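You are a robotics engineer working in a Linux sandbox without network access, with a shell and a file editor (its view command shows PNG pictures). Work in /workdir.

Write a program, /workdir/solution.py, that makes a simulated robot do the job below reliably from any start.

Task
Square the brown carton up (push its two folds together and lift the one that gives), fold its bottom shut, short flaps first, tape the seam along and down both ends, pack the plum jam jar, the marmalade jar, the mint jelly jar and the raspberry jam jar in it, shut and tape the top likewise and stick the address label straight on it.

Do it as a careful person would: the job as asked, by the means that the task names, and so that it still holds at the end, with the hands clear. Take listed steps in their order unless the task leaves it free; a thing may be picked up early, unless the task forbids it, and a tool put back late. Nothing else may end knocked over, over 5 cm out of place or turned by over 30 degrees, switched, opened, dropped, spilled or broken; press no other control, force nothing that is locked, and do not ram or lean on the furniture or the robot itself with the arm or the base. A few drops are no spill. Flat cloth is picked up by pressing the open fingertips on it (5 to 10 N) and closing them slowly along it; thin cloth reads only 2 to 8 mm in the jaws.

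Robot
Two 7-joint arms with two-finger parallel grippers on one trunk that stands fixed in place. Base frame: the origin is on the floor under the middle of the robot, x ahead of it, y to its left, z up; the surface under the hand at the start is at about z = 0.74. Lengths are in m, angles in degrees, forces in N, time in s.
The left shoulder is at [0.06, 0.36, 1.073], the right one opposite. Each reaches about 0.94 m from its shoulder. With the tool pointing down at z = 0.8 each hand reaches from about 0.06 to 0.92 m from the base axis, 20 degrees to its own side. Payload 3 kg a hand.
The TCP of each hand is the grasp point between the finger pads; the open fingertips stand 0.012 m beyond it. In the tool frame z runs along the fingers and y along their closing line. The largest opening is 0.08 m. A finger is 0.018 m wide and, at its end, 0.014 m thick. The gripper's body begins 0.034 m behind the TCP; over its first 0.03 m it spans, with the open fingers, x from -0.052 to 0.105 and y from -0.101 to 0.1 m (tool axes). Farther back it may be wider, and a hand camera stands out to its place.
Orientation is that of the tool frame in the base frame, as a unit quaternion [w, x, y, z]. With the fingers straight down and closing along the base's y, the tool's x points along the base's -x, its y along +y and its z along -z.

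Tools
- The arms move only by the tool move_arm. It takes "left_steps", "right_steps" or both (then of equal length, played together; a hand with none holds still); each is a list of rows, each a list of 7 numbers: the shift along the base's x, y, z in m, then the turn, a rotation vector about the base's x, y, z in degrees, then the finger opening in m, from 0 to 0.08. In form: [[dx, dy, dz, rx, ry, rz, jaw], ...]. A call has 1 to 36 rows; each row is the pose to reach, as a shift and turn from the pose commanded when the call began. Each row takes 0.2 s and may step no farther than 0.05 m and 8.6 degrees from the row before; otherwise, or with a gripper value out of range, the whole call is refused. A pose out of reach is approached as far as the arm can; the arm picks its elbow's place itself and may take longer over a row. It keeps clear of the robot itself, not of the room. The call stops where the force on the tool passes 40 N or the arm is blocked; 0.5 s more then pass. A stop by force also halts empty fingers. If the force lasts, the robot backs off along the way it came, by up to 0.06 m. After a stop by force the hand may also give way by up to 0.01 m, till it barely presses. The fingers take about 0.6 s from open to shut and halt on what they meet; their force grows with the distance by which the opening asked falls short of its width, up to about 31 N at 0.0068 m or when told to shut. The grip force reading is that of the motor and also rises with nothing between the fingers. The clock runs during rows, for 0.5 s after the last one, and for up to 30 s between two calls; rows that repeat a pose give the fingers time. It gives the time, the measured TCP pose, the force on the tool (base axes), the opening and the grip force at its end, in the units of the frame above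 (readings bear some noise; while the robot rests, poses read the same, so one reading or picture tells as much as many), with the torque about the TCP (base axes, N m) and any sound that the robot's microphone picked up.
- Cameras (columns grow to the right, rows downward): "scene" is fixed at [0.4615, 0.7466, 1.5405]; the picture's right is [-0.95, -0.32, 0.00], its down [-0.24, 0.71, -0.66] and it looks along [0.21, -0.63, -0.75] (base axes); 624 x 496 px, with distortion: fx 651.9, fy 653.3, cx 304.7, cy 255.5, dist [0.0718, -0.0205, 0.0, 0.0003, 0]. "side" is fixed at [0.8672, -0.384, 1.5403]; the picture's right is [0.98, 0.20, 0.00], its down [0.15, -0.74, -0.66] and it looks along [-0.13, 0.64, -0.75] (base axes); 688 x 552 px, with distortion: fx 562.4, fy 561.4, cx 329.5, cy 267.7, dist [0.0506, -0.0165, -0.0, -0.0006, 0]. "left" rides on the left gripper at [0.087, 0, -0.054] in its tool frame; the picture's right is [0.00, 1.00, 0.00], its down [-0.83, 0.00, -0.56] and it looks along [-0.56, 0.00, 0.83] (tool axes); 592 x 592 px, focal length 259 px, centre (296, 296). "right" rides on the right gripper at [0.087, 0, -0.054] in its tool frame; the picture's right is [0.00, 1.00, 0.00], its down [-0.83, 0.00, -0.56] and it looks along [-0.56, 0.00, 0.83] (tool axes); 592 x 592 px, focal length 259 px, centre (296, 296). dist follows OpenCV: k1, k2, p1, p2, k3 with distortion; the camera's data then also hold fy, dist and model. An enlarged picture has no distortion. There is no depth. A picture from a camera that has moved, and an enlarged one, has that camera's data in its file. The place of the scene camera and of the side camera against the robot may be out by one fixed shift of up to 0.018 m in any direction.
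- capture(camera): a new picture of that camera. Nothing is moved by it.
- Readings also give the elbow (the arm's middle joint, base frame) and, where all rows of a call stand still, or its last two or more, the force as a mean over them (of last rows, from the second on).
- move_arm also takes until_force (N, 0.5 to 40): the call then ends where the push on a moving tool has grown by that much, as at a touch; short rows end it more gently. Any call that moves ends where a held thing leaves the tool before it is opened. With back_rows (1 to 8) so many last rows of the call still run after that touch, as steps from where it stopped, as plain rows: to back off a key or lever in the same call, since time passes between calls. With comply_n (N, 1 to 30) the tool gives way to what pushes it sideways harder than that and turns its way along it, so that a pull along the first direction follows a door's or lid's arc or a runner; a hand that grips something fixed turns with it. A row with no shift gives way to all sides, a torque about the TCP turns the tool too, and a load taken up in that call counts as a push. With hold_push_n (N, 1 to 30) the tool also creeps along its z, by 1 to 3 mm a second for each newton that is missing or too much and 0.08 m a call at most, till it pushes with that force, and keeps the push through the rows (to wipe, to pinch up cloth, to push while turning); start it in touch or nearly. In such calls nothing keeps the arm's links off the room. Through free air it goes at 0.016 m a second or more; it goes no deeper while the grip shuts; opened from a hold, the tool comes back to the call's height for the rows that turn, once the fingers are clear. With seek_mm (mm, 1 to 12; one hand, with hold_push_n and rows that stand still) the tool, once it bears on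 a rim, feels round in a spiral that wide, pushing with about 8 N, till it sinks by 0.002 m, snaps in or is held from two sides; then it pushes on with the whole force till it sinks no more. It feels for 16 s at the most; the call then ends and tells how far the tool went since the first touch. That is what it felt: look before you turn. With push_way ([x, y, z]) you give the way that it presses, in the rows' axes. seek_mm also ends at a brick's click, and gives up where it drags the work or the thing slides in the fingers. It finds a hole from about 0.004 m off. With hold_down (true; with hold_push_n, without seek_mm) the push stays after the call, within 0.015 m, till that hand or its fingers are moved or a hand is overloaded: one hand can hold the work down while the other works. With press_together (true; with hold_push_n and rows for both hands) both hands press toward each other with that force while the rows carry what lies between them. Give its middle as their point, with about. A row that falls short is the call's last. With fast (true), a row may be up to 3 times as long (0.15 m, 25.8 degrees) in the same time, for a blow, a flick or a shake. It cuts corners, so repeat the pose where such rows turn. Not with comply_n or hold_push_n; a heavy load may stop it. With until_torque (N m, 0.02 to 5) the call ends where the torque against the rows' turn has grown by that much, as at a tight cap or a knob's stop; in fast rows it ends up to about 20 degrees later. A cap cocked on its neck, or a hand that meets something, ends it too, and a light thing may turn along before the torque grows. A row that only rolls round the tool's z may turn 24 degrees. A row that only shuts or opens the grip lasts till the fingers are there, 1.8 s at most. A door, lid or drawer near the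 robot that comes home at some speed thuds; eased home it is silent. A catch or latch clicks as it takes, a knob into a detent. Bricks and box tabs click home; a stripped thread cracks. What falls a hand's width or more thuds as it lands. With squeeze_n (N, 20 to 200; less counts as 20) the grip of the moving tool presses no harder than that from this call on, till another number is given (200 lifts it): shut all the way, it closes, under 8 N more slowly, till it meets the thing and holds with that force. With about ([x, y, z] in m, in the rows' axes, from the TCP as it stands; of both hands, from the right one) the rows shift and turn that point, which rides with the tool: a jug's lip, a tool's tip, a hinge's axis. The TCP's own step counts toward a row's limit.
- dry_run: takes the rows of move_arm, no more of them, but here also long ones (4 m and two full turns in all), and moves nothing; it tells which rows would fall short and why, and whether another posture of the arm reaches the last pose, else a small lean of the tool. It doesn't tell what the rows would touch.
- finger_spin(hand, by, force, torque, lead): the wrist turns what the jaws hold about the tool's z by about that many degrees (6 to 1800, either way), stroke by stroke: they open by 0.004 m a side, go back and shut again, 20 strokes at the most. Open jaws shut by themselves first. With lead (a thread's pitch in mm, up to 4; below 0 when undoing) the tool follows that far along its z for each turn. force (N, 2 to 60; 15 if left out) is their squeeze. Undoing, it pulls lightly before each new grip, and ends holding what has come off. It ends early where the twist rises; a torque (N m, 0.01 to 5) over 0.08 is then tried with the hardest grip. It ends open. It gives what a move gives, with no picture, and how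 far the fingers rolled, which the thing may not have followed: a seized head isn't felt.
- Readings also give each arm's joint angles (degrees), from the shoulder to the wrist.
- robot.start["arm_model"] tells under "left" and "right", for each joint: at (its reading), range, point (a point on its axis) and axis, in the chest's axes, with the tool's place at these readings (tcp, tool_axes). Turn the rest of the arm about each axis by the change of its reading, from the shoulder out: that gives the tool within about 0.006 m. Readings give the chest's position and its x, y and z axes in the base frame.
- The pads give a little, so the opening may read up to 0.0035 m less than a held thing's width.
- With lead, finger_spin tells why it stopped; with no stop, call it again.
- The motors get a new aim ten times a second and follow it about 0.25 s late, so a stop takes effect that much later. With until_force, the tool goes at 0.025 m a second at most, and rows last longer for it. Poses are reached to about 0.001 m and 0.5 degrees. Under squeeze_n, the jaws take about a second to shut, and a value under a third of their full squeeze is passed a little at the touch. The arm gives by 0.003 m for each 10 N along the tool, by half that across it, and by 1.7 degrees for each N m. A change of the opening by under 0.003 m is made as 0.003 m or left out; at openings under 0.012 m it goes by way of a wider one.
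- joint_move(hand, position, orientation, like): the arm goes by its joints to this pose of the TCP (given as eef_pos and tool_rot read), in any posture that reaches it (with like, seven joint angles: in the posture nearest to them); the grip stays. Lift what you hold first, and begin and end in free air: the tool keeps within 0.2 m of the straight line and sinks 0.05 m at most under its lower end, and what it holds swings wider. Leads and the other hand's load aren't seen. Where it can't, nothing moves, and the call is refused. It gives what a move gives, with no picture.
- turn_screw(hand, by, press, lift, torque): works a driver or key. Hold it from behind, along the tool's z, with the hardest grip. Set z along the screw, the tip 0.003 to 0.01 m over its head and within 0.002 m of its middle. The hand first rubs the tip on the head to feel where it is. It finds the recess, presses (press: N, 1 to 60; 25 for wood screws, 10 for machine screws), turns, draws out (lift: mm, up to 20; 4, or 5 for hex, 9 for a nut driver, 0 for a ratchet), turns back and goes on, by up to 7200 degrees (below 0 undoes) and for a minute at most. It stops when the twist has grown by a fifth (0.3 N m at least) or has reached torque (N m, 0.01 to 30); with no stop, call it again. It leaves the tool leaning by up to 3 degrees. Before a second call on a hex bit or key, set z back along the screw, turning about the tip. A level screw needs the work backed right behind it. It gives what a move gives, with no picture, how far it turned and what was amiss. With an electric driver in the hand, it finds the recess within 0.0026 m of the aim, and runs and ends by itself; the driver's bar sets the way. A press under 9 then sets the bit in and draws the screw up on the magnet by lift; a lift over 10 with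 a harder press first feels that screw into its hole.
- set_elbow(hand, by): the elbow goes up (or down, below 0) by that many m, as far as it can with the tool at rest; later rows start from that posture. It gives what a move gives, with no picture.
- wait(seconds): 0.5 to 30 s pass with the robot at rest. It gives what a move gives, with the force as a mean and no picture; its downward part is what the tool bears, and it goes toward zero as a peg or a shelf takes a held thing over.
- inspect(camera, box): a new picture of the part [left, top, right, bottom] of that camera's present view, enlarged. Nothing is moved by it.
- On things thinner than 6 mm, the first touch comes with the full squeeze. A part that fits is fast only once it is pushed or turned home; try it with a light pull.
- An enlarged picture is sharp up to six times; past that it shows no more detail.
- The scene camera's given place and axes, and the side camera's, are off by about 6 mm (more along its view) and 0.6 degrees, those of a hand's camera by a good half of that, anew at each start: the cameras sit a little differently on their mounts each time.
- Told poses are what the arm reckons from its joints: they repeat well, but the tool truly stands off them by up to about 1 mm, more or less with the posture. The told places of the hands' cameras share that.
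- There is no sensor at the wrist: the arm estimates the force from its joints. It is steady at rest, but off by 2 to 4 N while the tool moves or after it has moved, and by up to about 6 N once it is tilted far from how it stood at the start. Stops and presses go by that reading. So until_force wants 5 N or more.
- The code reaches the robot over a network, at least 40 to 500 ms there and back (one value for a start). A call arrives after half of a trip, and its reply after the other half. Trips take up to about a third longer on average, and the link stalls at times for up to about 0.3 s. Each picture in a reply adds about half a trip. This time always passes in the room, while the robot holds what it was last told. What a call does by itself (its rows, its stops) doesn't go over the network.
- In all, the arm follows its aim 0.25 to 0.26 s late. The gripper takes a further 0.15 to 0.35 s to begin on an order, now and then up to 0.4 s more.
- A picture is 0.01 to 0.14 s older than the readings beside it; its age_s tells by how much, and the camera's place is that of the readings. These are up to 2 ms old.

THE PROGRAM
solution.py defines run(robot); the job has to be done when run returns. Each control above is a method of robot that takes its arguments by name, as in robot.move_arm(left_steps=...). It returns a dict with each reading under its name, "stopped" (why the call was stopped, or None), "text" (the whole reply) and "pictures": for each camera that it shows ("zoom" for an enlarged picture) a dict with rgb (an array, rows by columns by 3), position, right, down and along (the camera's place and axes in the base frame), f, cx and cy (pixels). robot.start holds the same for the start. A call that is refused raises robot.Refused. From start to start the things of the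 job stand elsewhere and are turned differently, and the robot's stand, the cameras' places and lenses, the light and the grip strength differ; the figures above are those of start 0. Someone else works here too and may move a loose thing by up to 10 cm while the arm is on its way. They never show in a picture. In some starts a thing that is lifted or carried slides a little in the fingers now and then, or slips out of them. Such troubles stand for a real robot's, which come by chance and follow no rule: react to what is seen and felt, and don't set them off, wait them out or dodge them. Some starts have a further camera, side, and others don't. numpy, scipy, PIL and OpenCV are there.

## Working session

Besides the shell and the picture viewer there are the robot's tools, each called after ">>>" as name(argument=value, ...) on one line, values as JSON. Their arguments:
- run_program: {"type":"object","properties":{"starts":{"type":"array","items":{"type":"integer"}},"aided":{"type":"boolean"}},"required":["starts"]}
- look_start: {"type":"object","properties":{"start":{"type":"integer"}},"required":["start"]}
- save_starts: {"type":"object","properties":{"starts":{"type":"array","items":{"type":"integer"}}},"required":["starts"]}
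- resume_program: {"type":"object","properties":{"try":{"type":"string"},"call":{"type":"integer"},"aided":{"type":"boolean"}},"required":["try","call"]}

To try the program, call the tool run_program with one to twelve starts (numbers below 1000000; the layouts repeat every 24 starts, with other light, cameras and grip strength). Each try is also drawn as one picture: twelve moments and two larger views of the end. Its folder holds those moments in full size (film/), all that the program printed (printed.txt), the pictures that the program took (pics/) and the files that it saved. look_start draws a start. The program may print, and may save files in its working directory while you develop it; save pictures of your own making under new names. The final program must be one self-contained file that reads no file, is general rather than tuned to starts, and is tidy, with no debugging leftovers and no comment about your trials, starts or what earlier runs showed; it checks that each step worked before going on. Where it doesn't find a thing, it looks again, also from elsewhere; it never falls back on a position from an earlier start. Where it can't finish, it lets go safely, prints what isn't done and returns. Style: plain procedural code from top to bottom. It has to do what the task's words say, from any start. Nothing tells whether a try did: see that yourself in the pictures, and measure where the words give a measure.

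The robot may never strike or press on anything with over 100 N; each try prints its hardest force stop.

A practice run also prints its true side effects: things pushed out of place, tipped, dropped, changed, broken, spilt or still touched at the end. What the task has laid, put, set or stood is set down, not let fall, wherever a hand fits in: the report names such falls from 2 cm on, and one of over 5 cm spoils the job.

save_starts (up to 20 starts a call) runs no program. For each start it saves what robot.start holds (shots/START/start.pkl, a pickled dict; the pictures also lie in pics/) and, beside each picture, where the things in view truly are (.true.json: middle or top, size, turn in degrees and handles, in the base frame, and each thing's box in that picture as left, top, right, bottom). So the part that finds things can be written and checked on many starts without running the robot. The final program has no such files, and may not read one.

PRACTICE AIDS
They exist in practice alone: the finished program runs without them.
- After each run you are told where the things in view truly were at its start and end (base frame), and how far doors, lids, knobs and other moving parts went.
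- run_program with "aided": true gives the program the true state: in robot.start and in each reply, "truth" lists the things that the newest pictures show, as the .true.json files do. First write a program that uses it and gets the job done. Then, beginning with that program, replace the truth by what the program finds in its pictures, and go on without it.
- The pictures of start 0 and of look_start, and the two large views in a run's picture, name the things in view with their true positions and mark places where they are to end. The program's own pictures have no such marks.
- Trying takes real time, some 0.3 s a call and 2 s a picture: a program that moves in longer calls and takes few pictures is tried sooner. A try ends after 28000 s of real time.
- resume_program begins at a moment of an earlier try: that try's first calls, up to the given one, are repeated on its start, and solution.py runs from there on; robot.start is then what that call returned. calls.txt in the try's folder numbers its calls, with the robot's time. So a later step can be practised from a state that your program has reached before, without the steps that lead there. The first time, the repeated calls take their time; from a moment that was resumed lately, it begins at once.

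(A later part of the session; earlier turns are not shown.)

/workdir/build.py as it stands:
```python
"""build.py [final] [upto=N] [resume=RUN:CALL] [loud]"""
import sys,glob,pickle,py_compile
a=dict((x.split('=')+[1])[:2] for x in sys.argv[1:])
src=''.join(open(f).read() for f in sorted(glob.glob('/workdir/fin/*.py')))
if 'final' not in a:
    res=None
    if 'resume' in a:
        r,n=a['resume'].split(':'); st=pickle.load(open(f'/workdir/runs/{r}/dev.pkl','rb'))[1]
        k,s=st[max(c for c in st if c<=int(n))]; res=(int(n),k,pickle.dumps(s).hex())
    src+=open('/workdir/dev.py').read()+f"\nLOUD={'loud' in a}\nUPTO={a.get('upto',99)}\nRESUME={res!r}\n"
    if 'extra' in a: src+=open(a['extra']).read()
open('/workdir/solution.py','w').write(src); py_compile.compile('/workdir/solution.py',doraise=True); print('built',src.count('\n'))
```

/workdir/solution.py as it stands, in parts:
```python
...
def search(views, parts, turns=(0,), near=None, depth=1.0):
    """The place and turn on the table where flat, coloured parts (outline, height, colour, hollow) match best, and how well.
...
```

View /workdir/v/a.png

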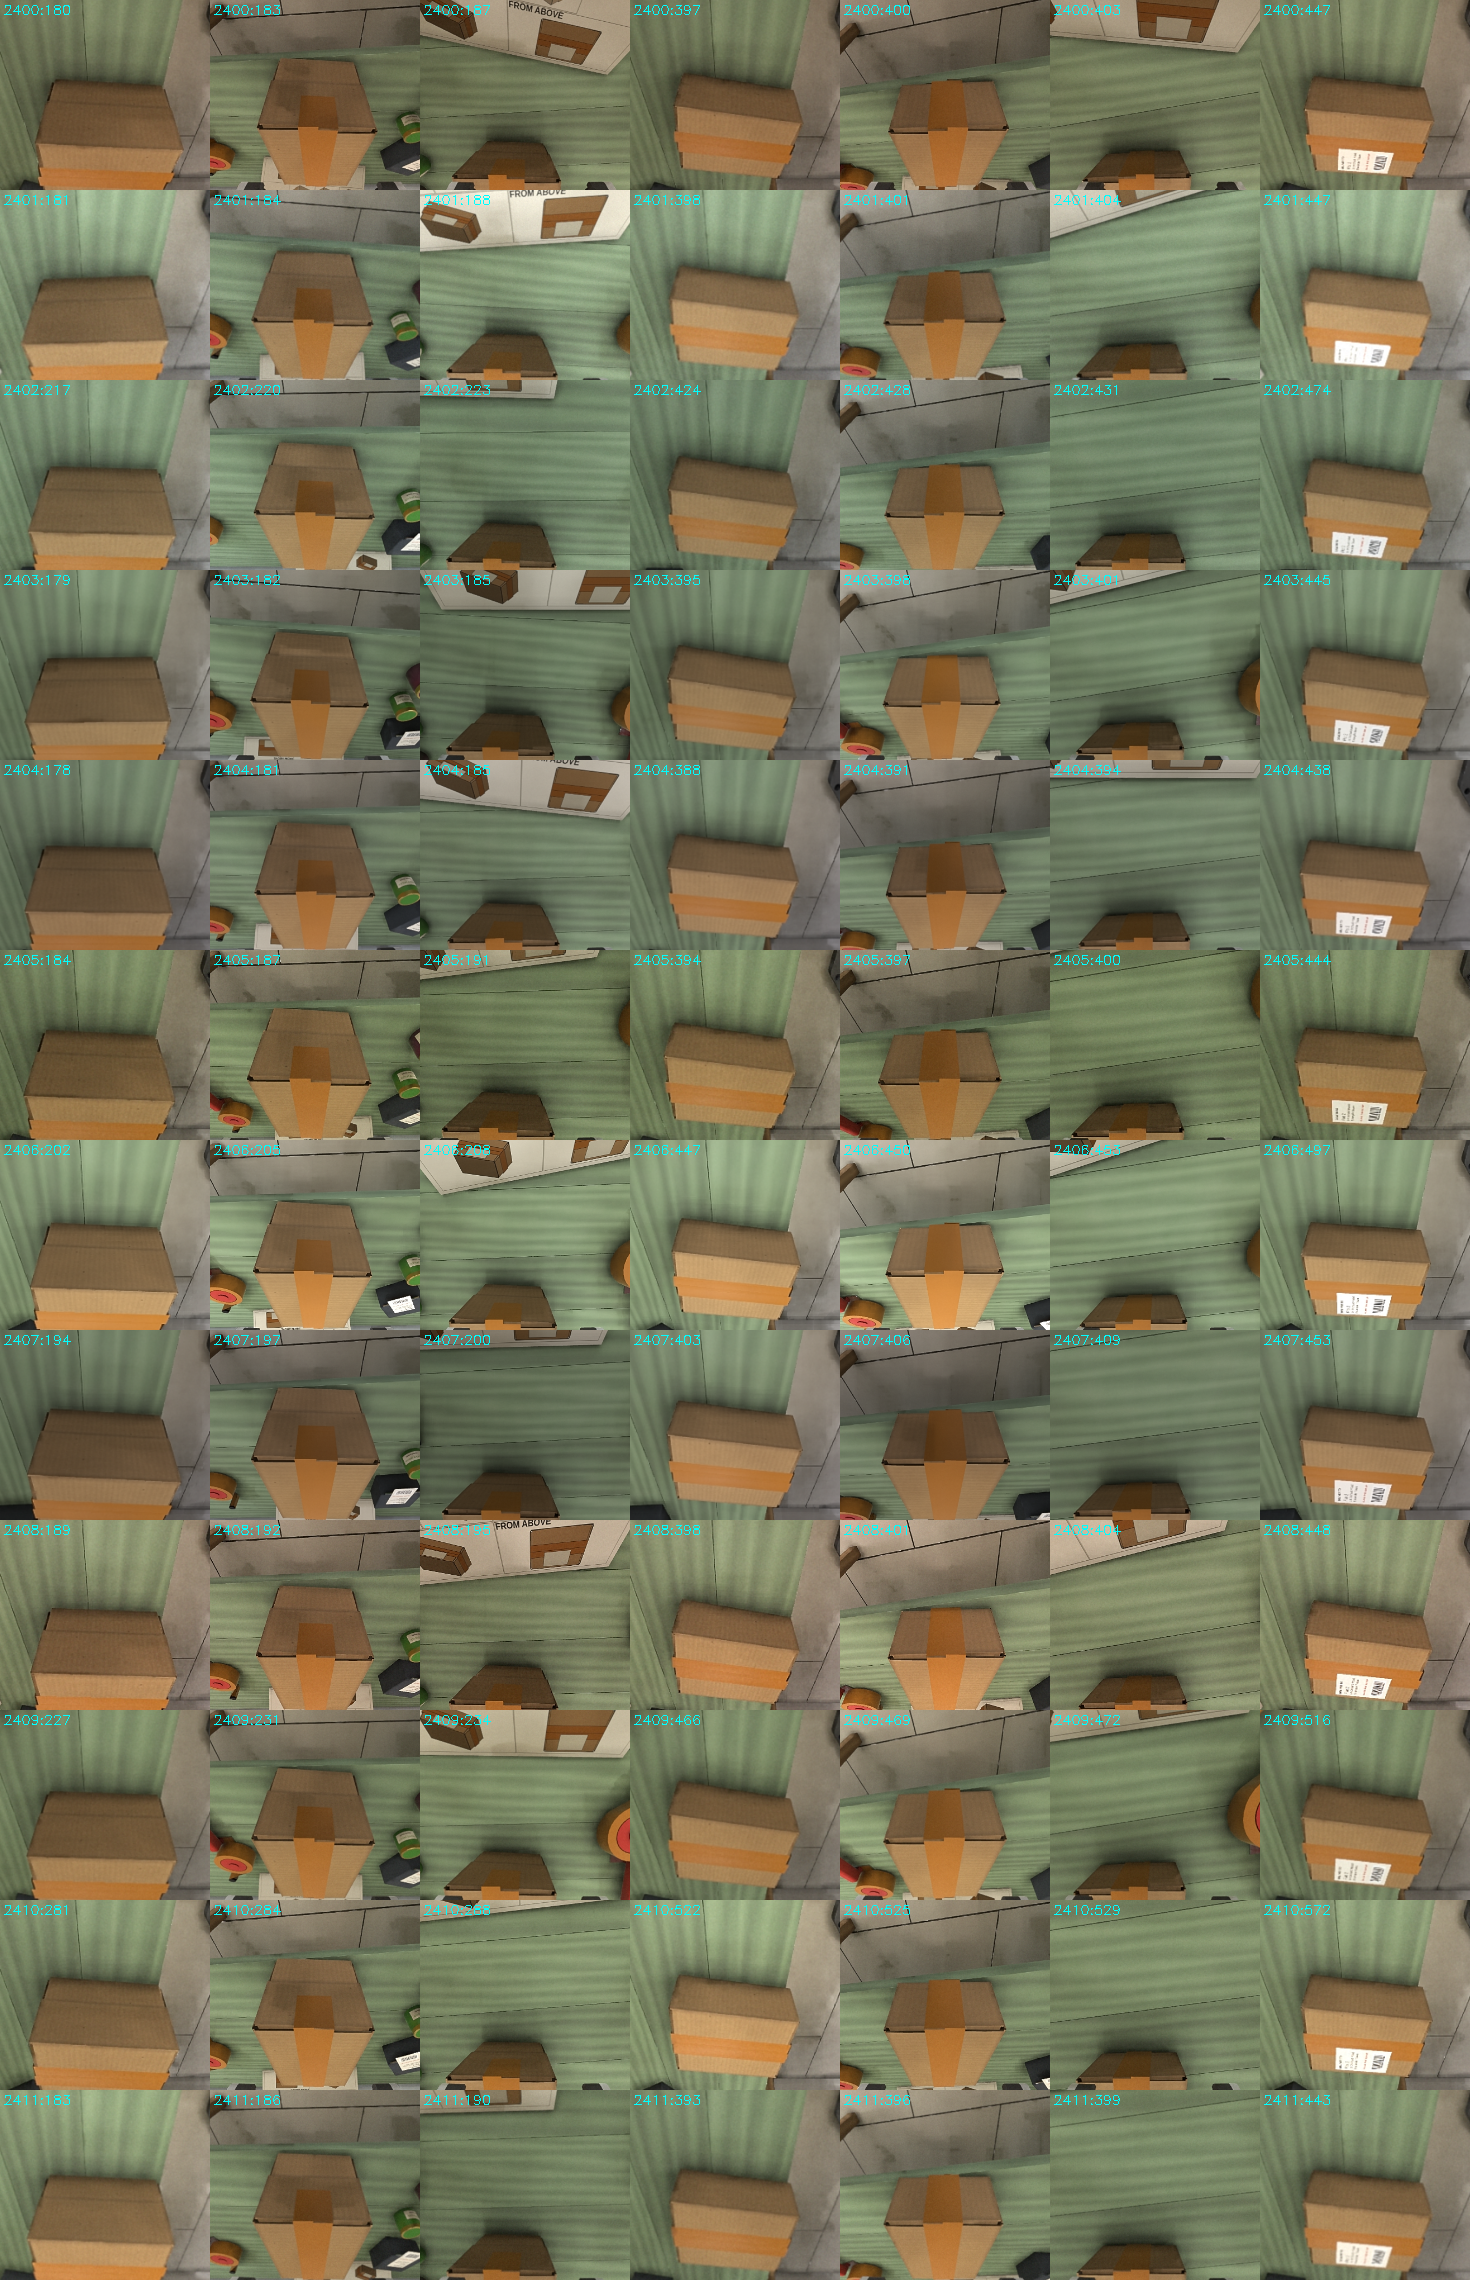

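```bash
cd /workdir && python3 build.py final && cp solution.py v/final_121.py
python3 - <<'E'
import ast,re
s=open('solution.py').read(); t=ast.parse(s)
names=[n.name for n in t.body if isinstance(n,ast.FunctionDef)]
names+=[x.id for n in t.body if isinstance(n,ast.Assign) for g in n.targets for x in ast.walk(g) if isinstance(x,ast.Name)]
print('unused:',[n for n in names if len(re.findall(r'\b'+n+r'\b',s))<2])
print('longest line',max(map(len,s.split('\n'))))
print([l.strip() for l in s.split('\n') if re.search(r'open\(|truth|pickle|trial|debug|print\(|sleep',l)])
print([l for l in s.split('\n') if l.startswith(('import','from'))])
E
grep -n "def lift_lying_jar" -A42 solution.py
```

```text
built 1839
unused: ['run']
longest line 125
['for trial in (best + change, best - change):', 'trial_score = score(trial)', 'if trial_score > best_score:', 'best, best_score = trial, trial_score', 'print(f"Trouble while {name}: {failure}.")', 'print("Not done:", ", ".join(left for left, _ in steps[number:]))', 'print(f"Trouble while taking the hands away: {failure}.")']
['from types import SimpleNamespace', 'import cv2', 'import numpy as np', 'from scipy.spatial.transform import Rotation']
1579:def lift_lying_jar(name, point, axes, turn):
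1580-    hover("left", (point, axes, 0.074), turn)
1581-    move((point - 0.06 * axes[:, 2],), step=0.03, hold=1)
1582-    move((point,), until_force=8)
1583-    close_on_jar(name)
1584-    move([slowly((point + 0.02 * Z,)), (point + 0.14 * Z,)])
1585-
1586-
1587-def fetch_jar(name):
1588-    """Lean the hand out to a jar that lies far off, and lay the jar down nearer."""
1589-    place, near = vec(*S.places[name], S.table + 0.036), vec(S.edge + 0.13, 0.36, S.table + 0.036)
1590-    bearing, lean = reaching("left", place)
1591-    turn = wrapped(2 * (S.lying[name] - bearing)) / 2
1592-    fingers, axis = lean @ -Z, rot_z(bearing + turn) @ -X
1593-    S.places[name] = near[:2]
1594-    lift_lying_jar(name, place, tool_axes(fingers, unit(axis - (axis @ fingers) * fingers)), turn)
1595-    move([(near + 0.14 * Z,), (near + 0.02 * Z,)], step=0.03)
1596-    move((near - 0.01 * Z,), step=0.002, until_force=6)
1597-    set_jaws("left", 0.08)
1598-    S.holding = None
1599-
1600-
1601-def stand_jar_up(name):
1602-    """Take a lying jar from above, and set it upright at the table's edge, where the hand can be held level."""
1603-    place, axis = vec(*S.places[name], S.table + 0.038), rot_z(S.lying[name]) @ X
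1604-    along = 0.012 * np.sign((place - S.places["label"])[:2] @ axis[:2])     # toward the end that is clear of the feeder
1605-    turn = wrapped(S.lying[name] + 180)     # the camera over the lid
1606-    lift_lying_jar(name, place + along * axis, rot_z(turn) @ DOWN, turn)
1607-    level = vec(S.edge + 0.028, 0.28, S.table + JAR_HEIGHT / 2 + along), tool_axes(X, Z)
1608-    move((level[0] + 0.28 * Z,))
1609-    swing("left", (level[0] + 0.28 * Z, DOWN), CAMERA_NEAR)
1610-    swing("left", above(level, 0.14), (80, 63, -43, 140, -135, 69, 36))
1611-    move(above(level, 0.02), step=0.03)
1612-    move(above(level, -0.01), step=0.002, until_force=6)
1613-    set_jaws("left", 0.08)
1614-    S.holding, S.places[name] = None, level[0][:2] + (0.012, 0)
1615-    del S.lying[name]
1616-    move(above(level, 0.14), step=0.02)
1617-    swing("left", (level[0] + 0.28 * Z, DOWN), CAMERA_NEAR)
1618-
1619-
1620-def lift_jar(name):
1621-    lid = lid_point(S.places[name])
```

>>> run_program(starts=[2412,2413,2414,2415,2416,2417,3601,3605,3609,3610])

```text
start 2412: the program ran to its end; ended at 941 s after 400 calls; force stops 0; side effects: none; picture: runs/121_start2412/film.png
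truly, at the start (base frame, m): brown carton middle [0.692, 0.126, 0.742], turned -83.0 degrees; plum jam jar middle [0.614, 0.334, 0.773], turned -90.0 degrees; brown carton inside top [0.65, 0.121, 0.813], turned -83.0 degrees; marmalade jar middle [0.614, 0.409, 0.773], turned -84.0 degrees; mint jelly jar middle [0.692, 0.286, 0.773], turned -104.0 degrees; raspberry jam jar middle [0.731, 0.365, 0.773], turned -75.0 degrees; address label middle [0.866, 0.36, 0.815], turned -103.0 degrees; brown carton back bottom flap middle [0.626, -0.023, 0.751], turned to 0.0 degrees (shut 90.0, open 0.0); brown carton right bottom flap middle [0.633, -0.053, 0.744], turned to -0.0 degrees (shut 90.0, open 0.0); brown carton front bottom flap middle [0.609, 0.115, 0.742], turned to 0.0 degrees (shut 90.0, open 0.0); brown carton left bottom flap middle [0.609, 0.146, 0.748], turned to 0.0 degrees (shut 90.0, open 0.0); brown carton back wall middle [0.709, -0.013, 0.751], turned to 178.0 degrees (shut 90.0, open 0.0); brown carton right wall middle [0.713, -0.043, 0.744], turned to 2.0 degrees (shut 90.0, open 0.0); brown carton left wall middle [0.688, 0.156, 0.748], turned to 2.0 degrees (shut 90.0, open 0.0); pressing block middle [0.28, 0.64, 0.758], turned 0.0 degrees; pressing block middle [0.195, 0.65, 0.758], turned 0.0 degrees
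truly, at the end (base frame, m): brown carton middle [0.642, 0.108, 0.79], turned -6.0 degrees; plum jam jar middle [0.68, 0.001, 0.781], turned -97.0 degrees; brown carton inside top [0.634, 0.036, 0.748], turned -6.0 degrees; marmalade jar middle [0.589, 0.013, 0.781], turned -81.0 degrees; mint jelly jar middle [0.688, 0.063, 0.781], turned -69.0 degrees; raspberry jam jar middle [0.594, 0.074, 0.781], turned -51.0 degrees; address label middle [0.643, 0.07, 0.84], turned -96.0 degrees
truly, parts that move: brown carton back bottom flap turns from 90 (shut) to 0 (open) degrees: 0 at the start, -88.9 to 90.3 on the way, 90 at the end; brown carton right bottom flap turns from 90 (shut) to 0 (open) degrees: -0 at the start, -0.2 to 112.5 on the way, 89.7 at the end; brown carton front bottom flap turns from 90 (shut) to 0 (open) degrees: 0 at the start, -90.8 to 90.3 on the way, 90 at the end; brown carton left bottom flap turns from 90 (shut) to 0 (open) degrees: 0 at the start, 0 to 113 on the way, 89.7 at the end; brown carton back wall turns from 90 (shut) to 0 (open) degrees: 178 at the start, 46 to 178 on the way, 92.8 at the end; brown carton right wall turns from 90 (shut) to 0 (open) degrees: 2 at the start, 2 to 134 on the way, 87.2 at the end; brown carton left wall turns from 90 (shut) to 0 (open) degrees: 2 at the start, 2 to 134 on the way, 87.2 at the end; brown carton left top flap turns from 90 (shut) to 0 (open) degrees: 0 at the start, -93.2 to 100.6 on the way, 89.9 at the end

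start 2413: the program ran to its end; ended at 918 s after 394 calls; force stops 0; side effects: none; picture: runs/121_start2413/film.png
truly, at the start (base frame, m): brown carton middle [0.699, 0.12, 0.742], turned -93.0 degrees; plum jam jar middle [0.592, 0.283, 0.773], turned -108.0 degrees; brown carton inside top [0.656, 0.122, 0.813], turned -93.0 degrees; marmalade jar middle [0.61, 0.427, 0.773], turned -96.0 degrees; mint jelly jar middle [0.68, 0.285, 0.773], turned -90.0 degrees; raspberry jam jar middle [0.707, 0.442, 0.773], turned -62.0 degrees; address label middle [0.818, 0.339, 0.815], turned -73.0 degrees; pressing block middle [0.28, 0.64, 0.758], turned 0.0 degrees; brown carton back bottom flap middle [0.608, -0.016, 0.751], turned to 0.0 degrees (shut 90.0, open 0.0); brown carton right bottom flap middle [0.611, -0.046, 0.744], turned to -0.0 degrees (shut 90.0, open 0.0); brown carton back wall middle [0.692, -0.02, 0.751], turned to 178.0 degrees (shut 90.0, open 0.0); brown carton right wall middle [0.691, -0.05, 0.744], turned to 2.0 degrees (shut 90.0, open 0.0); brown carton front bottom flap middle [0.615, 0.124, 0.742], turned to 0.0 degrees (shut 90.0, open 0.0); brown carton left bottom flap middle [0.62, 0.154, 0.748], turned to 0.0 degrees (shut 90.0, open 0.0); pressing block middle [0.195, 0.65, 0.758], turned 0.0 degrees; brown carton back top flap middle [0.776, -0.024, 0.751], turned to 0.0 degrees (shut 90.0, open 0.0)
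truly, at the end (base frame, m): brown carton middle [0.649, 0.099, 0.79], turned -8.0 degrees; plum jam jar middle [0.687, -0.006, 0.781], turned -155.0 degrees; brown carton inside top [0.64, 0.028, 0.748], turned -8.0 degrees; marmalade jar middle [0.595, 0.004, 0.781], turned -92.0 degrees; mint jelly jar middle [0.694, 0.056, 0.781], turned -68.0 degrees; address label middle [0.649, 0.062, 0.84], turned -97.0 degrees; pressing block middle [0.28, 0.64, 0.758], turned 0.0 degrees
truly, parts that move: brown carton back bottom flap turns from 90 (shut) to 0 (open) degrees: 0 at the start, -88.8 to 90.3 on the way, 90 at the end; brown carton right bottom flap turns from 90 (shut) to 0 (open) degrees: -0 at the start, -0.6 to 110 on the way, 89.7 at the end; brown carton back wall turns from 90 (shut) to 0 (open) degrees: 178 at the start, 46 to 178 on the way, 92.7 at the end; brown carton right wall turns from 90 (shut) to 0 (open) degrees: 2 at the start, 2 to 134 on the way, 87.3 at the end; brown carton front bottom flap turns from 90 (shut) to 0 (open) degrees: 0 at the start, -89.5 to 90.4 on the way, 90 at the end; brown carton left bottom flap turns from 90 (shut) to 0 (open) degrees: 0 at the start, 0 to 111.7 on the way, 89.7 at the end; brown carton back top flap turns from 90 (shut) to 0 (open) degrees: 0 at the start, -89.1 to 90.4 on the way, 90.2 at the end; brown carton left wall turns from 90 (shut) to 0 (open) degrees: 2 at the start, 2 to 134 on the way, 87.3 at the end

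start 2414: the program ran to its end; ended at 853 s after 399 calls; force stops 0; side effects: none; picture: runs/121_start2414/film.png
truly, at the start (base frame, m): brown carton middle [0.677, 0.066, 0.742], turned -69.0 degrees; plum jam jar middle [0.604, 0.278, 0.773], turned -99.0 degrees; brown carton inside top [0.638, 0.051, 0.813], turned -69.0 degrees; marmalade jar middle [0.607, 0.408, 0.773], turned -88.0 degrees; mint jelly jar middle [0.686, 0.317, 0.773], turned -49.0 degrees; raspberry jam jar middle [0.693, 0.44, 0.773], turned -79.0 degrees; address label middle [0.861, 0.316, 0.815], turned -94.0 degrees; brown carton left bottom flap middle [0.592, 0.065, 0.748], turned to 0.0 degrees (shut 90.0, open 0.0); brown carton front bottom flap middle [0.599, 0.035, 0.742], turned to 0.0 degrees (shut 90.0, open 0.0); brown carton back bottom flap middle [0.65, -0.095, 0.751], turned to 0.0 degrees (shut 90.0, open 0.0); brown carton right bottom flap middle [0.665, -0.121, 0.744], turned to -0.0 degrees (shut 90.0, open 0.0); pressing block middle [0.28, 0.64, 0.758], turned 0.0 degrees; brown carton left wall middle [0.666, 0.094, 0.748], turned to 2.0 degrees (shut 90.0, open 0.0)
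truly, at the end (base frame, m): brown carton middle [0.635, 0.103, 0.79], turned -5.0 degrees; plum jam jar middle [0.675, -0.005, 0.781], turned -94.0 degrees; brown carton inside top [0.629, 0.031, 0.748], turned -5.0 degrees; marmalade jar middle [0.582, 0.003, 0.781], turned -81.0 degrees; mint jelly jar middle [0.682, 0.059, 0.781], turned -23.0 degrees; raspberry jam jar middle [0.587, 0.067, 0.781], turned -53.0 degrees; address label middle [0.636, 0.065, 0.84], turned -95.0 degrees; pressing block middle [0.28, 0.64, 0.758], turned 0.0 degrees
truly, parts that move: brown carton left bottom flap turns from 90 (shut) to 0 (open) degrees: 0 at the start, 0 to 112.3 on the way, 89.7 at the end; brown carton front bottom flap turns from 90 (shut) to 0 (open) degrees: 0 at the start, -89.6 to 90.4 on the way, 90 at the end; brown carton back bottom flap turns from 90 (shut) to 0 (open) degrees: 0 at the start, -89.5 to 90.3 on the way, 90 at the end; brown carton right bottom flap turns from 90 (shut) to 0 (open) degrees: -0 at the start, -0.4 to 111.9 on the way, 89.7 at the end; brown carton left wall turns from 90 (shut) to 0 (open) degrees: 2 at the start, 2 to 133.5 on the way, 87.3 at the end; brown carton left top flap turns from 90 (shut) to 0 (open) degrees: 0 at the start, -94.1 to 100.2 on the way, 89.9 at the end; brown carton right wall turns from 90 (shut) to 0 (open) degrees: 2 at the start, 2 to 133.5 on the way, 87.3 at the end; brown carton back wall turns from 90 (shut) to 0 (open) degrees: 178 at the start, 46.5 to 178 on the way, 92.7 at the end

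start 2415: the program ran to its end; ended at 1214 s after 476 calls; force stops 0; side effects: none; picture: runs/121_start2415/film.png
truly, at the start (base frame, m): brown carton middle [0.655, 0.083, 0.742], turned -68.0 degrees; plum jam jar middle [0.609, 0.301, 0.773], turned -117.0 degrees; brown carton inside top [0.616, 0.068, 0.813], turned -68.0 degrees; marmalade jar middle [0.609, 0.454, 0.773], turned -72.0 degrees; mint jelly jar middle [0.719, 0.313, 0.773], turned -111.0 degrees; raspberry jam jar middle [0.718, 0.403, 0.773], turned -80.0 degrees; address label middle [0.865, 0.344, 0.815], turned -98.0 degrees; brown carton back bottom flap middle [0.629, -0.078, 0.751], turned to 0.0 degrees (shut 90.0, open 0.0); brown carton front bottom flap middle [0.577, 0.052, 0.742], turned to 0.0 degrees (shut 90.0, open 0.0); brown carton back wall middle [0.707, -0.047, 0.751], turned to 178.0 degrees (shut 90.0, open 0.0); brown carton right bottom flap middle [0.644, -0.104, 0.744], turned to -0.0 degrees (shut 90.0, open 0.0); brown carton left bottom flap middle [0.569, 0.082, 0.748], turned to 0.0 degrees (shut 90.0, open 0.0); brown carton right wall middle [0.718, -0.075, 0.744], turned to 2.0 degrees (shut 90.0, open 0.0); brown carton left wall middle [0.644, 0.111, 0.748], turned to 2.0 degrees (shut 90.0, open 0.0); brown carton back top flap middle [0.785, -0.015, 0.751], turned to 0.0 degrees (shut 90.0, open 0.0); brown carton right top flap middle [0.792, -0.045, 0.744], turned to -0.0 degrees (shut 90.0, open 0.0)
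truly, at the end (base frame, m): brown carton middle [0.657, 0.113, 0.79], turned -8.0 degrees; plum jam jar middle [0.694, 0.003, 0.781], turned -114.0 degrees; brown carton inside top [0.647, 0.042, 0.748], turned -8.0 degrees; marmalade jar middle [0.598, 0.017, 0.781], turned -69.0 degrees; mint jelly jar middle [0.701, 0.066, 0.781], turned -88.0 degrees; raspberry jam jar middle [0.606, 0.078, 0.781], turned -56.0 degrees; address label middle [0.656, 0.074, 0.84], turned -97.0 degrees; pressing block middle [0.28, 0.64, 0.758], turned 0.0 degrees
truly, parts that move: brown carton back bottom flap turns from 90 (shut) to 0 (open) degrees: 0 at the start, -89.1 to 90.4 on the way, 90 at the end; brown carton front bottom flap turns from 90 (shut) to 0 (open) degrees: 0 at the start, -89 to 90.4 on the way, 90 at the end; brown carton back wall turns from 90 (shut) to 0 (open) degrees: 178 at the start, 46 to 178 on the way, 92.2 at the end; brown carton right bottom flap turns from 90 (shut) to 0 (open) degrees: -0 at the start, -0.3 to 112 on the way, 89.7 at the end; brown carton left bottom flap turns from 90 (shut) to 0 (open) degrees: 0 at the start, 0 to 112.9 on the way, 89.7 at the end; brown carton right wall turns from 90 (shut) to 0 (open) degrees: 2 at the start, 2 to 134 on the way, 87.8 at the end; brown carton left wall turns from 90 (shut) to 0 (open) degrees: 2 at the start, 2 to 134 on the way, 87.8 at the end; brown carton back top flap turns from 90 (shut) to 0 (open) degrees: 0 at the start, -89.7 to 90.4 on the way, 90.2 at the end
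Trouble while finding the things: the carton cannot be slid to the table's edge.

start 2416: the program ran to its end; ended at 949 s after 405 calls; force stops 0; side effects: none; picture: runs/121_start2416/film.png
truly, at the start (base frame, m): brown carton middle [0.75, 0.111, 0.742], turned -89.0 degrees; plum jam jar middle [0.594, 0.304, 0.773], turned -87.0 degrees; brown carton inside top [0.708, 0.11, 0.813], turned -89.0 degrees; marmalade jar middle [0.587, 0.43, 0.773], turned -85.0 degrees; mint jelly jar middle [0.715, 0.307, 0.773], turned -76.0 degrees; raspberry jam jar middle [0.679, 0.439, 0.773], turned -77.0 degrees; address label middle [0.837, 0.393, 0.815], turned -93.0 degrees; brown carton back bottom flap middle [0.668, -0.03, 0.751], turned to 0.0 degrees (shut 90.0, open 0.0); brown carton right bottom flap middle [0.672, -0.06, 0.744], turned to -0.0 degrees (shut 90.0, open 0.0); brown carton front bottom flap middle [0.666, 0.11, 0.742], turned to 0.0 degrees (shut 90.0, open 0.0); brown carton back wall middle [0.752, -0.029, 0.751], turned to 178.0 degrees (shut 90.0, open 0.0); brown carton left bottom flap middle [0.67, 0.14, 0.748], turned to 0.0 degrees (shut 90.0, open 0.0); brown carton right wall middle [0.752, -0.059, 0.744], turned to 2.0 degrees (shut 90.0, open 0.0); brown carton left wall middle [0.75, 0.141, 0.748], turned to 2.0 degrees (shut 90.0, open 0.0); brown carton back top flap middle [0.836, -0.028, 0.751], turned to 0.0 degrees (shut 90.0, open 0.0); brown carton right top flap middle [0.832, -0.058, 0.744], turned to -0.0 degrees (shut 90.0, open 0.0)
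truly, at the end (base frame, m): brown carton middle [0.654, 0.111, 0.79], turned -9.0 degrees; plum jam jar middle [0.687, 0.003, 0.781], turned -79.0 degrees; brown carton inside top [0.643, 0.04, 0.748], turned -9.0 degrees; marmalade jar middle [0.592, 0.016, 0.781], turned -124.0 degrees; mint jelly jar middle [0.697, 0.064, 0.781], turned -55.0 degrees; raspberry jam jar middle [0.604, 0.079, 0.781], turned -56.0 degrees; address label middle [0.651, 0.074, 0.84], turned -99.0 degrees
truly, parts that move: brown carton back bottom flap turns from 90 (shut) to 0 (open) degrees: 0 at the start, -89.3 to 90.3 on the way, 90 at the end; brown carton right bottom flap turns from 90 (shut) to 0 (open) degrees: -0 at the start, -0.4 to 110.6 on the way, 89.7 at the end; brown carton front bottom flap turns from 90 (shut) to 0 (open) degrees: 0 at the start, -88.3 to 90.4 on the way, 90 at the end; brown carton back wall turns from 90 (shut) to 0 (open) degrees: 178 at the start, 46.1 to 178 on the way, 92.1 at the end; brown carton left bottom flap turns from 90 (shut) to 0 (open) degrees: 0 at the start, 0 to 110.2 on the way, 89.7 at the end; brown carton right wall turns from 90 (shut) to 0 (open) degrees: 2 at the start, 2 to 133.9 on the way, 87.9 at the end; brown carton left wall turns from 90 (shut) to 0 (open) degrees: 2 at the start, 2 to 133.9 on the way, 87.9 at the end; brown carton back top flap turns from 90 (shut) to 0 (open) degrees: 0 at the start, -90 to 90.3 on the way, 90.2 at the end

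start 2417: the program ran to its end; ended at 1067 s after 393 calls; force stops 0; side effects: none; picture: runs/121_start2417/film.png
truly, at the start (base frame, m): brown carton middle [0.74, 0.12, 0.742], turned -90.0 degrees; plum jam jar middle [0.615, 0.32, 0.773], turned -100.0 degrees; brown carton inside top [0.698, 0.12, 0.813], turned -90.0 degrees; marmalade jar middle [0.615, 0.405, 0.773], turned -88.0 degrees; mint jelly jar middle [0.7, 0.32, 0.773], turned -76.0 degrees; raspberry jam jar middle [0.7, 0.405, 0.773], turned -64.0 degrees; address label middle [0.808, 0.37, 0.815], turned -90.0 degrees; brown carton back bottom flap middle [0.656, -0.02, 0.751], turned to 0.0 degrees (shut 90.0, open 0.0); brown carton right bottom flap middle [0.66, -0.05, 0.744], turned to -0.0 degrees (shut 90.0, open 0.0); brown carton front bottom flap middle [0.656, 0.12, 0.742], turned to 0.0 degrees (shut 90.0, open 0.0); brown carton back wall middle [0.74, -0.02, 0.751], turned to 178.0 degrees (shut 90.0, open 0.0); brown carton right wall middle [0.74, -0.051, 0.744], turned to 2.0 degrees (shut 90.0, open 0.0); brown carton left bottom flap middle [0.66, 0.15, 0.748], turned to 0.0 degrees (shut 90.0, open 0.0); pressing block middle [0.28, 0.64, 0.758], turned 0.0 degrees; brown carton left wall middle [0.74, 0.15, 0.748], turned to 2.0 degrees (shut 90.0, open 0.0); brown carton right top flap middle [0.82, -0.05, 0.744], turned to -0.0 degrees (shut 90.0, open 0.0)
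truly, at the end (base frame, m): brown carton middle [0.647, 0.11, 0.79], turned -9.0 degrees; plum jam jar middle [0.68, -0.001, 0.781], turned -148.0 degrees; brown carton inside top [0.636, 0.039, 0.748], turned -9.0 degrees; marmalade jar middle [0.586, 0.013, 0.781], turned -137.0 degrees; mint jelly jar middle [0.691, 0.063, 0.781], turned -54.0 degrees; raspberry jam jar middle [0.597, 0.077, 0.781], turned -43.0 degrees; address label middle [0.645, 0.071, 0.84], turned -99.0 degrees
truly, parts that move: brown carton back bottom flap turns from 90 (shut) to 0 (open) degrees: 0 at the start, -89.3 to 90.3 on the way, 90 at the end; brown carton right bottom flap turns from 90 (shut) to 0 (open) degrees: -0 at the start, -0.1 to 111.6 on the way, 89.7 at the end; brown carton front bottom flap turns from 90 (shut) to 0 (open) degrees: 0 at the start, -89.4 to 90.4 on the way, 90 at the end; brown carton back wall turns from 90 (shut) to 0 (open) degrees: 178 at the start, 46.1 to 178 on the way, 92.6 at the end; brown carton right wall turns from 90 (shut) to 0 (open) degrees: 2 at the start, 2 to 133.9 on the way, 87.4 at the end; brown carton left bottom flap turns from 90 (shut) to 0 (open) degrees: 0 at the start, 0 to 112.5 on the way, 89.7 at the end; brown carton left wall turns from 90 (shut) to 0 (open) degrees: 2 at the start, 2 to 133.9 on the way, 87.4 at the end; brown carton right top flap turns from 90 (shut) to 0 (open) degrees: -0 at the start, -102.1 to 98.9 on the way, 89.8 at the end

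start 3601: the program ran to its end; ended at 1240 s after 497 calls; force stops 0; side effects: none; picture: runs/121_start3601/film.png
truly, at the start (base frame, m): brown carton middle [0.721, 0.101, 0.742], turned -106.0 degrees; plum jam jar middle [0.608, 0.306, 0.773], turned -110.0 degrees; brown carton inside top [0.68, 0.113, 0.813], turned -106.0 degrees; marmalade jar middle [0.595, 0.445, 0.773], turned -72.0 degrees; mint jelly jar middle [0.713, 0.305, 0.773], turned -44.0 degrees; raspberry jam jar middle [0.694, 0.443, 0.773], turned -74.0 degrees; address label middle [0.828, 0.434, 0.815], turned -122.0 degrees; brown carton back bottom flap middle [0.603, -0.011, 0.751], turned to 0.0 degrees (shut 90.0, open 0.0); brown carton right bottom flap middle [0.598, -0.041, 0.744], turned to -0.0 degrees (shut 90.0, open 0.0); brown carton left bottom flap middle [0.652, 0.152, 0.748], turned to 0.0 degrees (shut 90.0, open 0.0); pressing block middle [0.28, 0.64, 0.758], turned 0.0 degrees; brown carton front bottom flap middle [0.64, 0.124, 0.742], turned to 0.0 degrees (shut 90.0, open 0.0); brown carton back wall middle [0.683, -0.033, 0.751], turned to 178.0 degrees (shut 90.0, open 0.0); brown carton right wall middle [0.675, -0.063, 0.744], turned to 2.0 degrees (shut 90.0, open 0.0)
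truly, at the end (base frame, m): brown carton middle [0.64, 0.118, 0.79], turned -4.0 degrees; plum jam jar middle [0.679, 0.012, 0.781], turned -104.0 degrees; brown carton inside top [0.635, 0.047, 0.748], turned -4.0 degrees; marmalade jar middle [0.585, 0.019, 0.781], turned -66.0 degrees; mint jelly jar middle [0.684, 0.073, 0.781], turned -18.0 degrees; raspberry jam jar middle [0.588, 0.082, 0.781], turned -48.0 degrees; address label middle [0.638, 0.08, 0.84], turned -94.0 degrees; pressing block middle [0.28, 0.64, 0.758], turned 0.0 degrees
truly, parts that move: brown carton back bottom flap turns from 90 (shut) to 0 (open) degrees: 0 at the start, -88.6 to 90.4 on the way, 90 at the end; brown carton right bottom flap turns from 90 (shut) to 0 (open) degrees: -0 at the start, -0.2 to 111.8 on the way, 89.7 at the end; brown carton left bottom flap turns from 90 (shut) to 0 (open) degrees: 0 at the start, 0 to 111.7 on the way, 89.7 at the end; brown carton front bottom flap turns from 90 (shut) to 0 (open) degrees: 0 at the start, -89.9 to 90.3 on the way, 90 at the end; brown carton back wall turns from 90 (shut) to 0 (open) degrees: 178 at the start, 46.2 to 178 on the way, 90.6 at the end; brown carton right wall turns from 90 (shut) to 0 (open) degrees: 2 at the start, 2 to 133.8 on the way, 89.4 at the end; brown carton left wall turns from 90 (shut) to 0 (open) degrees: 2 at the start, 2 to 133.8 on the way, 89.4 at the end; brown carton right top flap turns from 90 (shut) to 0 (open) degrees: -0 at the start, -101.8 to 100 on the way, 89.9 at the end
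Trouble while finding the things: the carton cannot be slid to the table's edge.

start 3605: the program ran to its end; ended at 870 s after 399 calls; force stops 0; side effects: none; picture: runs/121_start3605/film.png
truly, at the start (base frame, m): brown carton middle [0.757, 0.146, 0.742], turned -92.0 degrees; plum jam jar middle [0.604, 0.28, 0.773], turned -70.0 degrees; brown carton inside top [0.714, 0.147, 0.813], turned -92.0 degrees; marmalade jar middle [0.613, 0.396, 0.773], turned -91.0 degrees; mint jelly jar middle [0.722, 0.292, 0.773], turned -82.0 degrees; raspberry jam jar middle [0.724, 0.413, 0.773], turned -49.0 degrees; address label middle [0.841, 0.377, 0.815], turned -120.0 degrees; brown carton back bottom flap middle [0.668, 0.009, 0.751], turned to 0.0 degrees (shut 90.0, open 0.0); brown carton right bottom flap middle [0.671, -0.022, 0.744], turned to -0.0 degrees (shut 90.0, open 0.0); brown carton front bottom flap middle [0.673, 0.148, 0.742], turned to 0.0 degrees (shut 90.0, open 0.0); brown carton back wall middle [0.752, 0.006, 0.751], turned to 178.0 degrees (shut 90.0, open 0.0); brown carton right wall middle [0.751, -0.024, 0.744], turned to 2.0 degrees (shut 90.0, open 0.0); brown carton left bottom flap middle [0.678, 0.178, 0.748], turned to 0.0 degrees (shut 90.0, open 0.0); brown carton left wall middle [0.757, 0.176, 0.748], turned to 2.0 degrees (shut 90.0, open 0.0); pressing block middle [0.28, 0.64, 0.758], turned 0.0 degrees; brown carton back top flap middle [0.836, 0.003, 0.751], turned to 0.0 degrees (shut 90.0, open 0.0)
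truly, at the end (base frame, m): brown carton middle [0.647, 0.101, 0.79], turned -9.0 degrees; plum jam jar middle [0.681, -0.007, 0.781], turned -69.0 degrees; brown carton inside top [0.637, 0.03, 0.748], turned -9.0 degrees; marmalade jar middle [0.59, 0.006, 0.781], turned -89.0 degrees; mint jelly jar middle [0.691, 0.053, 0.781], turned -60.0 degrees; raspberry jam jar middle [0.596, 0.068, 0.781], turned -27.0 degrees; address label middle [0.644, 0.063, 0.84], turned -99.0 degrees
truly, parts that move: brown carton back bottom flap turns from 90 (shut) to 0 (open) degrees: 0 at the start, -88.8 to 90.3 on the way, 90 at the end; brown carton right bottom flap turns from 90 (shut) to 0 (open) degrees: -0 at the start, -0.1 to 111.2 on the way, 89.7 at the end; brown carton front bottom flap turns from 90 (shut) to 0 (open) degrees: 0 at the start, -89.1 to 90.4 on the way, 90 at the end; brown carton back wall turns from 90 (shut) to 0 (open) degrees: 178 at the start, 45.9 to 178 on the way, 92.8 at the end; brown carton right wall turns from 90 (shut) to 0 (open) degrees: 2 at the start, 2 to 134.1 on the way, 87.2 at the end; brown carton left bottom flap turns from 90 (shut) to 0 (open) degrees: 0 at the start, -0.1 to 111.6 on the way, 89.7 at the end; brown carton left wall turns from 90 (shut) to 0 (open) degrees: 2 at the start, 2 to 134.1 on the way, 87.2 at the end; brown carton back top flap turns from 90 (shut) to 0 (open) degrees: 0 at the start, -90 to 90.4 on the way, 90.2 at the end

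start 3609: the program ran to its end; ended at 884 s after 403 calls; force stops 0; side effects: none; picture: runs/121_start3609/film.png
truly, at the start (base frame, m): plum jam jar middle [0.604, 0.278, 0.773], turned -78.0 degrees; brown carton inside top [0.684, 0.095, 0.813], turned -115.0 degrees; marmalade jar middle [0.603, 0.444, 0.773], turned -76.0 degrees; mint jelly jar middle [0.722, 0.281, 0.773], turned -62.0 degrees; raspberry jam jar middle [0.689, 0.403, 0.773], turned -38.0 degrees; address label middle [0.832, 0.362, 0.815], turned -112.0 degrees; brown carton right bottom flap middle [0.578, -0.044, 0.744], turned to -0.0 degrees (shut 90.0, open 0.0); brown carton back bottom flap middle [0.587, -0.015, 0.751], turned to 0.0 degrees (shut 90.0, open 0.0); brown carton right wall middle [0.65, -0.077, 0.744], turned to 2.0 degrees (shut 90.0, open 0.0); brown carton back wall middle [0.663, -0.05, 0.751], turned to 178.0 degrees (shut 90.0, open 0.0); brown carton front bottom flap middle [0.646, 0.112, 0.742], turned to 0.0 degrees (shut 90.0, open 0.0); brown carton right top flap middle [0.723, -0.111, 0.744], turned to -0.0 degrees (shut 90.0, open 0.0); brown carton back top flap middle [0.739, -0.085, 0.751], turned to 0.0 degrees (shut 90.0, open 0.0); brown carton left bottom flap middle [0.662, 0.138, 0.748], turned to 0.0 degrees (shut 90.0, open 0.0); brown carton left wall middle [0.734, 0.105, 0.748], turned to 2.0 degrees (shut 90.0, open 0.0); red tape gun middle [0.76, -0.223, 0.769], turned 1.0 degrees
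truly, at the end (base frame, m): brown carton middle [0.641, 0.099, 0.79], turned -8.0 degrees; plum jam jar middle [0.675, -0.009, 0.781], turned -71.0 degrees; brown carton inside top [0.631, 0.028, 0.748], turned -8.0 degrees; marmalade jar middle [0.583, 0.003, 0.781], turned -83.0 degrees; mint jelly jar middle [0.682, 0.052, 0.781], turned -39.0 degrees; raspberry jam jar middle [0.59, 0.066, 0.781], turned -15.0 degrees; address label middle [0.639, 0.06, 0.84], turned -98.0 degrees; pressing block middle [0.28, 0.64, 0.758], turned 0.0 degrees
truly, parts that move: brown carton right bottom flap turns from 90 (shut) to 0 (open) degrees: -0 at the start, -0.6 to 108.3 on the way, 89.7 at the end; brown carton back bottom flap turns from 90 (shut) to 0 (open) degrees: 0 at the start, -89 to 90.3 on the way, 90 at the end; brown carton right wall turns from 90 (shut) to 0 (open) degrees: 2 at the start, 2 to 134.1 on the way, 87.3 at the end; brown carton back wall turns from 90 (shut) to 0 (open) degrees: 178 at the start, 45.9 to 178 on the way, 92.7 at the end; brown carton front bottom flap turns from 90 (shut) to 0 (open) degrees: 0 at the start, -88 to 90.4 on the way, 90 at the end; brown carton right top flap turns from 90 (shut) to 0 (open) degrees: -0 at the start, -102.6 to 99.5 on the way, 89.9 at the end; brown carton back top flap turns from 90 (shut) to 0 (open) degrees: 0 at the start, -89.9 to 90.4 on the way, 90.2 at the end; brown carton left bottom flap turns from 90 (shut) to 0 (open) degrees: 0 at the start, 0 to 108.7 on the way, 89.7 at the end

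start 3610: the program ran to its end; ended at 854 s after 395 calls; force stops 0; side effects: none; picture: runs/121_start3610/film.png
truly, at the start (base frame, m): brown carton middle [0.659, 0.077, 0.742], turned -56.0 degrees; plum jam jar middle [0.61, 0.312, 0.773], turned -84.0 degrees; brown carton inside top [0.624, 0.053, 0.813], turned -56.0 degrees; marmalade jar middle [0.601, 0.403, 0.773], turned -83.0 degrees; mint jelly jar middle [0.688, 0.306, 0.773], turned -77.0 degrees; raspberry jam jar middle [0.714, 0.408, 0.773], turned -69.0 degrees; address label middle [0.824, 0.329, 0.815], turned -58.0 degrees; brown carton left bottom flap middle [0.576, 0.057, 0.748], turned to 0.0 degrees (shut 90.0, open 0.0); brown carton front bottom flap middle [0.59, 0.03, 0.742], turned to 0.0 degrees (shut 90.0, open 0.0); brown carton left wall middle [0.642, 0.102, 0.748], turned to 2.0 degrees (shut 90.0, open 0.0); brown carton back bottom flap middle [0.669, -0.086, 0.751], turned to 0.0 degrees (shut 90.0, open 0.0); brown carton right bottom flap middle [0.689, -0.108, 0.744], turned to -0.0 degrees (shut 90.0, open 0.0); brown carton back wall middle [0.738, -0.038, 0.751], turned to 178.0 degrees (shut 90.0, open 0.0); brown carton left top flap middle [0.708, 0.147, 0.748], turned to 0.0 degrees (shut 90.0, open 0.0); brown carton front top flap middle [0.728, 0.124, 0.742], turned to 0.0 degrees (shut 90.0, open 0.0); brown carton right wall middle [0.755, -0.063, 0.744], turned to 2.0 degrees (shut 90.0, open 0.0)
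truly, at the end (base frame, m): brown carton middle [0.637, 0.115, 0.79], turned -7.0 degrees; plum jam jar middle [0.675, 0.007, 0.781], turned -131.0 degrees; brown carton inside top [0.628, 0.043, 0.748], turned -7.0 degrees; marmalade jar middle [0.58, 0.02, 0.781], turned -80.0 degrees; mint jelly jar middle [0.682, 0.07, 0.781], turned -54.0 degrees; raspberry jam jar middle [0.587, 0.083, 0.781], turned -46.0 degrees; address label middle [0.635, 0.078, 0.84], turned -97.0 degrees; pressing block middle [0.28, 0.64, 0.758], turned 0.0 degrees
truly, parts that move: brown carton left bottom flap turns from 90 (shut) to 0 (open) degrees: 0 at the start, 0 to 112.3 on the way, 89.7 at the end; brown carton front bottom flap turns from 90 (shut) to 0 (open) degrees: 0 at the start, -88.7 to 90.4 on the way, 90 at the end; brown carton left wall turns from 90 (shut) to 0 (open) degrees: 2 at the start, 2 to 133.7 on the way, 88 at the end; brown carton back bottom flap turns from 90 (shut) to 0 (open) degrees: 0 at the start, -89.1 to 90.3 on the way, 90 at the end; brown carton right bottom flap turns from 90 (shut) to 0 (open) degrees: -0 at the start, -0.7 to 110.8 on the way, 89.7 at the end; brown carton back wall turns from 90 (shut) to 0 (open) degrees: 178 at the start, 46.3 to 178 on the way, 92 at the end; brown carton left top flap turns from 90 (shut) to 0 (open) degrees: 0 at the start, -93.4 to 100 on the way, 89.9 at the end; brown carton front top flap turns from 90 (shut) to 0 (open) degrees: 0 at the start, -88.9 to 90.4 on the way, 90.2 at the end
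```

```bash
cd /workdir && cmp solution.py v/final_121.py && python3 ver.py 121_ && cp v/a.png v/ver121.png && python3 - <<'E'
import cv2
im=cv2.imread('v/ver121.png'); cv2.imwrite('v/ver121.png',cv2.resize(im,None,fx=0.8,fy=0.8,interpolation=cv2.INTER_AREA))
E
for s in 2415 3601; do echo $s; awk '{printf "%s:%s ", $1, substr($4,1,4)}' runs/121_start$s/calls.txt | cut -c1-1300; echo; done; ls runs/121_start2413/pics | grep png | tr '\n' ' ' | cut -c1-2200
```

```text
2415
1:move 2:move 3:move 4:capt 5:capt 6:move 7:capt 8:capt 9:move 10:move 11:capt 12:capt 13:move 14:move 15:move 16:move 17:move 18:move 19:move 20:capt 21:capt 22:move 23:move 24:move 25:move 26:move 27:move 28:move 29:capt 30:capt 31:move 32:move 33:move 34:move 35:move 36:move 37:move 38:capt 39:capt 40:move 41:move 42:move 43:move 44:move 45:move 46:join 47:move 48:capt 49:capt 50:move 51:move 52:move 53:move 54:move 55:move 56:move 57:capt 58:capt 59:move 60:move 61:move 62:move 63:move 64:move 65:move 66:move 67:move 68:move 69:move 70:capt 71:capt 72:move 73:capt 74:capt 75:move 76:move 77:capt 78:capt 79:move 80:move 81:move 82:move 83:move 84:move 85:join 86:move 87:capt 88:capt 89:move 90:move 91:move 92:move 93:move 94:move 95:move 96:capt 97:capt 98:move 99:move 100:move 101:move 102:move 103:capt 104:capt 105:move 106:capt 107:capt 108:move 109:capt 110:capt 111:move 112:capt 113:capt 114:move 115:move 116:move 117:capt 118:capt 119:move 120:move 121:move 122:move 123:move 124:move 125:wait 126:move 127:move 128:move 129:move 130:move 131:move 132:capt 133:capt 134:move 135:move 136:move 137:join 138:move 139:move 140:move 141:move 142:wait 143:move 144:move 145:move 146:move 147:move 148:move 149:move 150:capt 151:capt 152:move 153:move 154:wait 155:move 156:move 157:

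3601
1:move 2:move 3:move 4:capt 5:capt 6:move 7:capt 8:capt 9:move 10:move 11:move 12:move 13:move 14:move 15:move 16:capt 17:capt 18:move 19:move 20:move 21:move 22:move 23:move 24:join 25:move 26:capt 27:capt 28:move 29:move 30:move 31:move 32:move 33:move 34:move 35:capt 36:capt 37:move 38:move 39:move 40:move 41:move 42:move 43:join 44:move 45:capt 46:capt 47:move 48:move 49:move 50:move 51:move 52:move 53:move 54:capt 55:capt 56:move 57:move 58:move 59:move 60:move 61:move 62:move 63:move 64:move 65:move 66:join 67:move 68:capt 69:capt 70:move 71:capt 72:capt 73:move 74:move 75:move 76:move 77:move 78:move 79:move 80:capt 81:capt 82:move 83:move 84:move 85:move 86:move 87:move 88:join 89:move 90:capt 91:capt 92:move 93:move 94:move 95:move 96:move 97:move 98:join 99:move 100:capt 101:capt 102:move 103:move 104:move 105:move 106:move 107:move 108:join 109:move 110:capt 111:capt 112:move 113:move 114:move 115:move 116:move 117:move 118:move 119:capt 120:capt 121:move 122:move 123:move 124:move 125:join 126:move 127:capt 128:capt 129:join 130:move 131:capt 132:capt 133:move 134:capt 135:capt 136:move 137:capt 138:capt 139:move 140:move 141:move 142:capt 143:capt 144:move 145:move 146:move 147:move 148:move 149:move 150:wait 151:move 152:move 153:move 154:move 155:move 156:move 157:

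000_left.png 000_right.png 000_scene.png 000_side.png 005_left.png 006_right.png 009_left.png 010_right.png 021_left.png 022_right.png 029_left.png 031_right.png 033_left.png 034_right.png 037_left.png 038_right.png 040_left.png 041_right.png 046_left.png 048_right.png 068_left.png 069_right.png 092_left.png 093_right.png 102_left.png 103_right.png 115_left.png 116_right.png 128_left.png 129_right.png 146_left.png 147_right.png 155_right.png 160_right.png 162_right.png 178_left.png 179_right.png 182_right.png 186_right.png 189_right.png 202_left.png 203_right.png 214_left.png 215_right.png 224_left.png 225_right.png 242_left.png 243_right.png 247_left.png 251_right.png 260_left.png 261_right.png 265_left.png 269_right.png 278_left.png 279_right.png 283_left.png 287_right.png 297_left.png 298_right.png 302_left.png 306_right.png 316_left.png 317_right.png 328_left.png 329_right.png 341_left.png 342_right.png 357_left.png 358_right.png 366_right.png 370_right.png 372_right.png 388_left.png 389_right.png 392_right.png 395_right.png 398_right.png 404_left.png 423_left.png 424_right.png 438_left.png 439_right.png 
```

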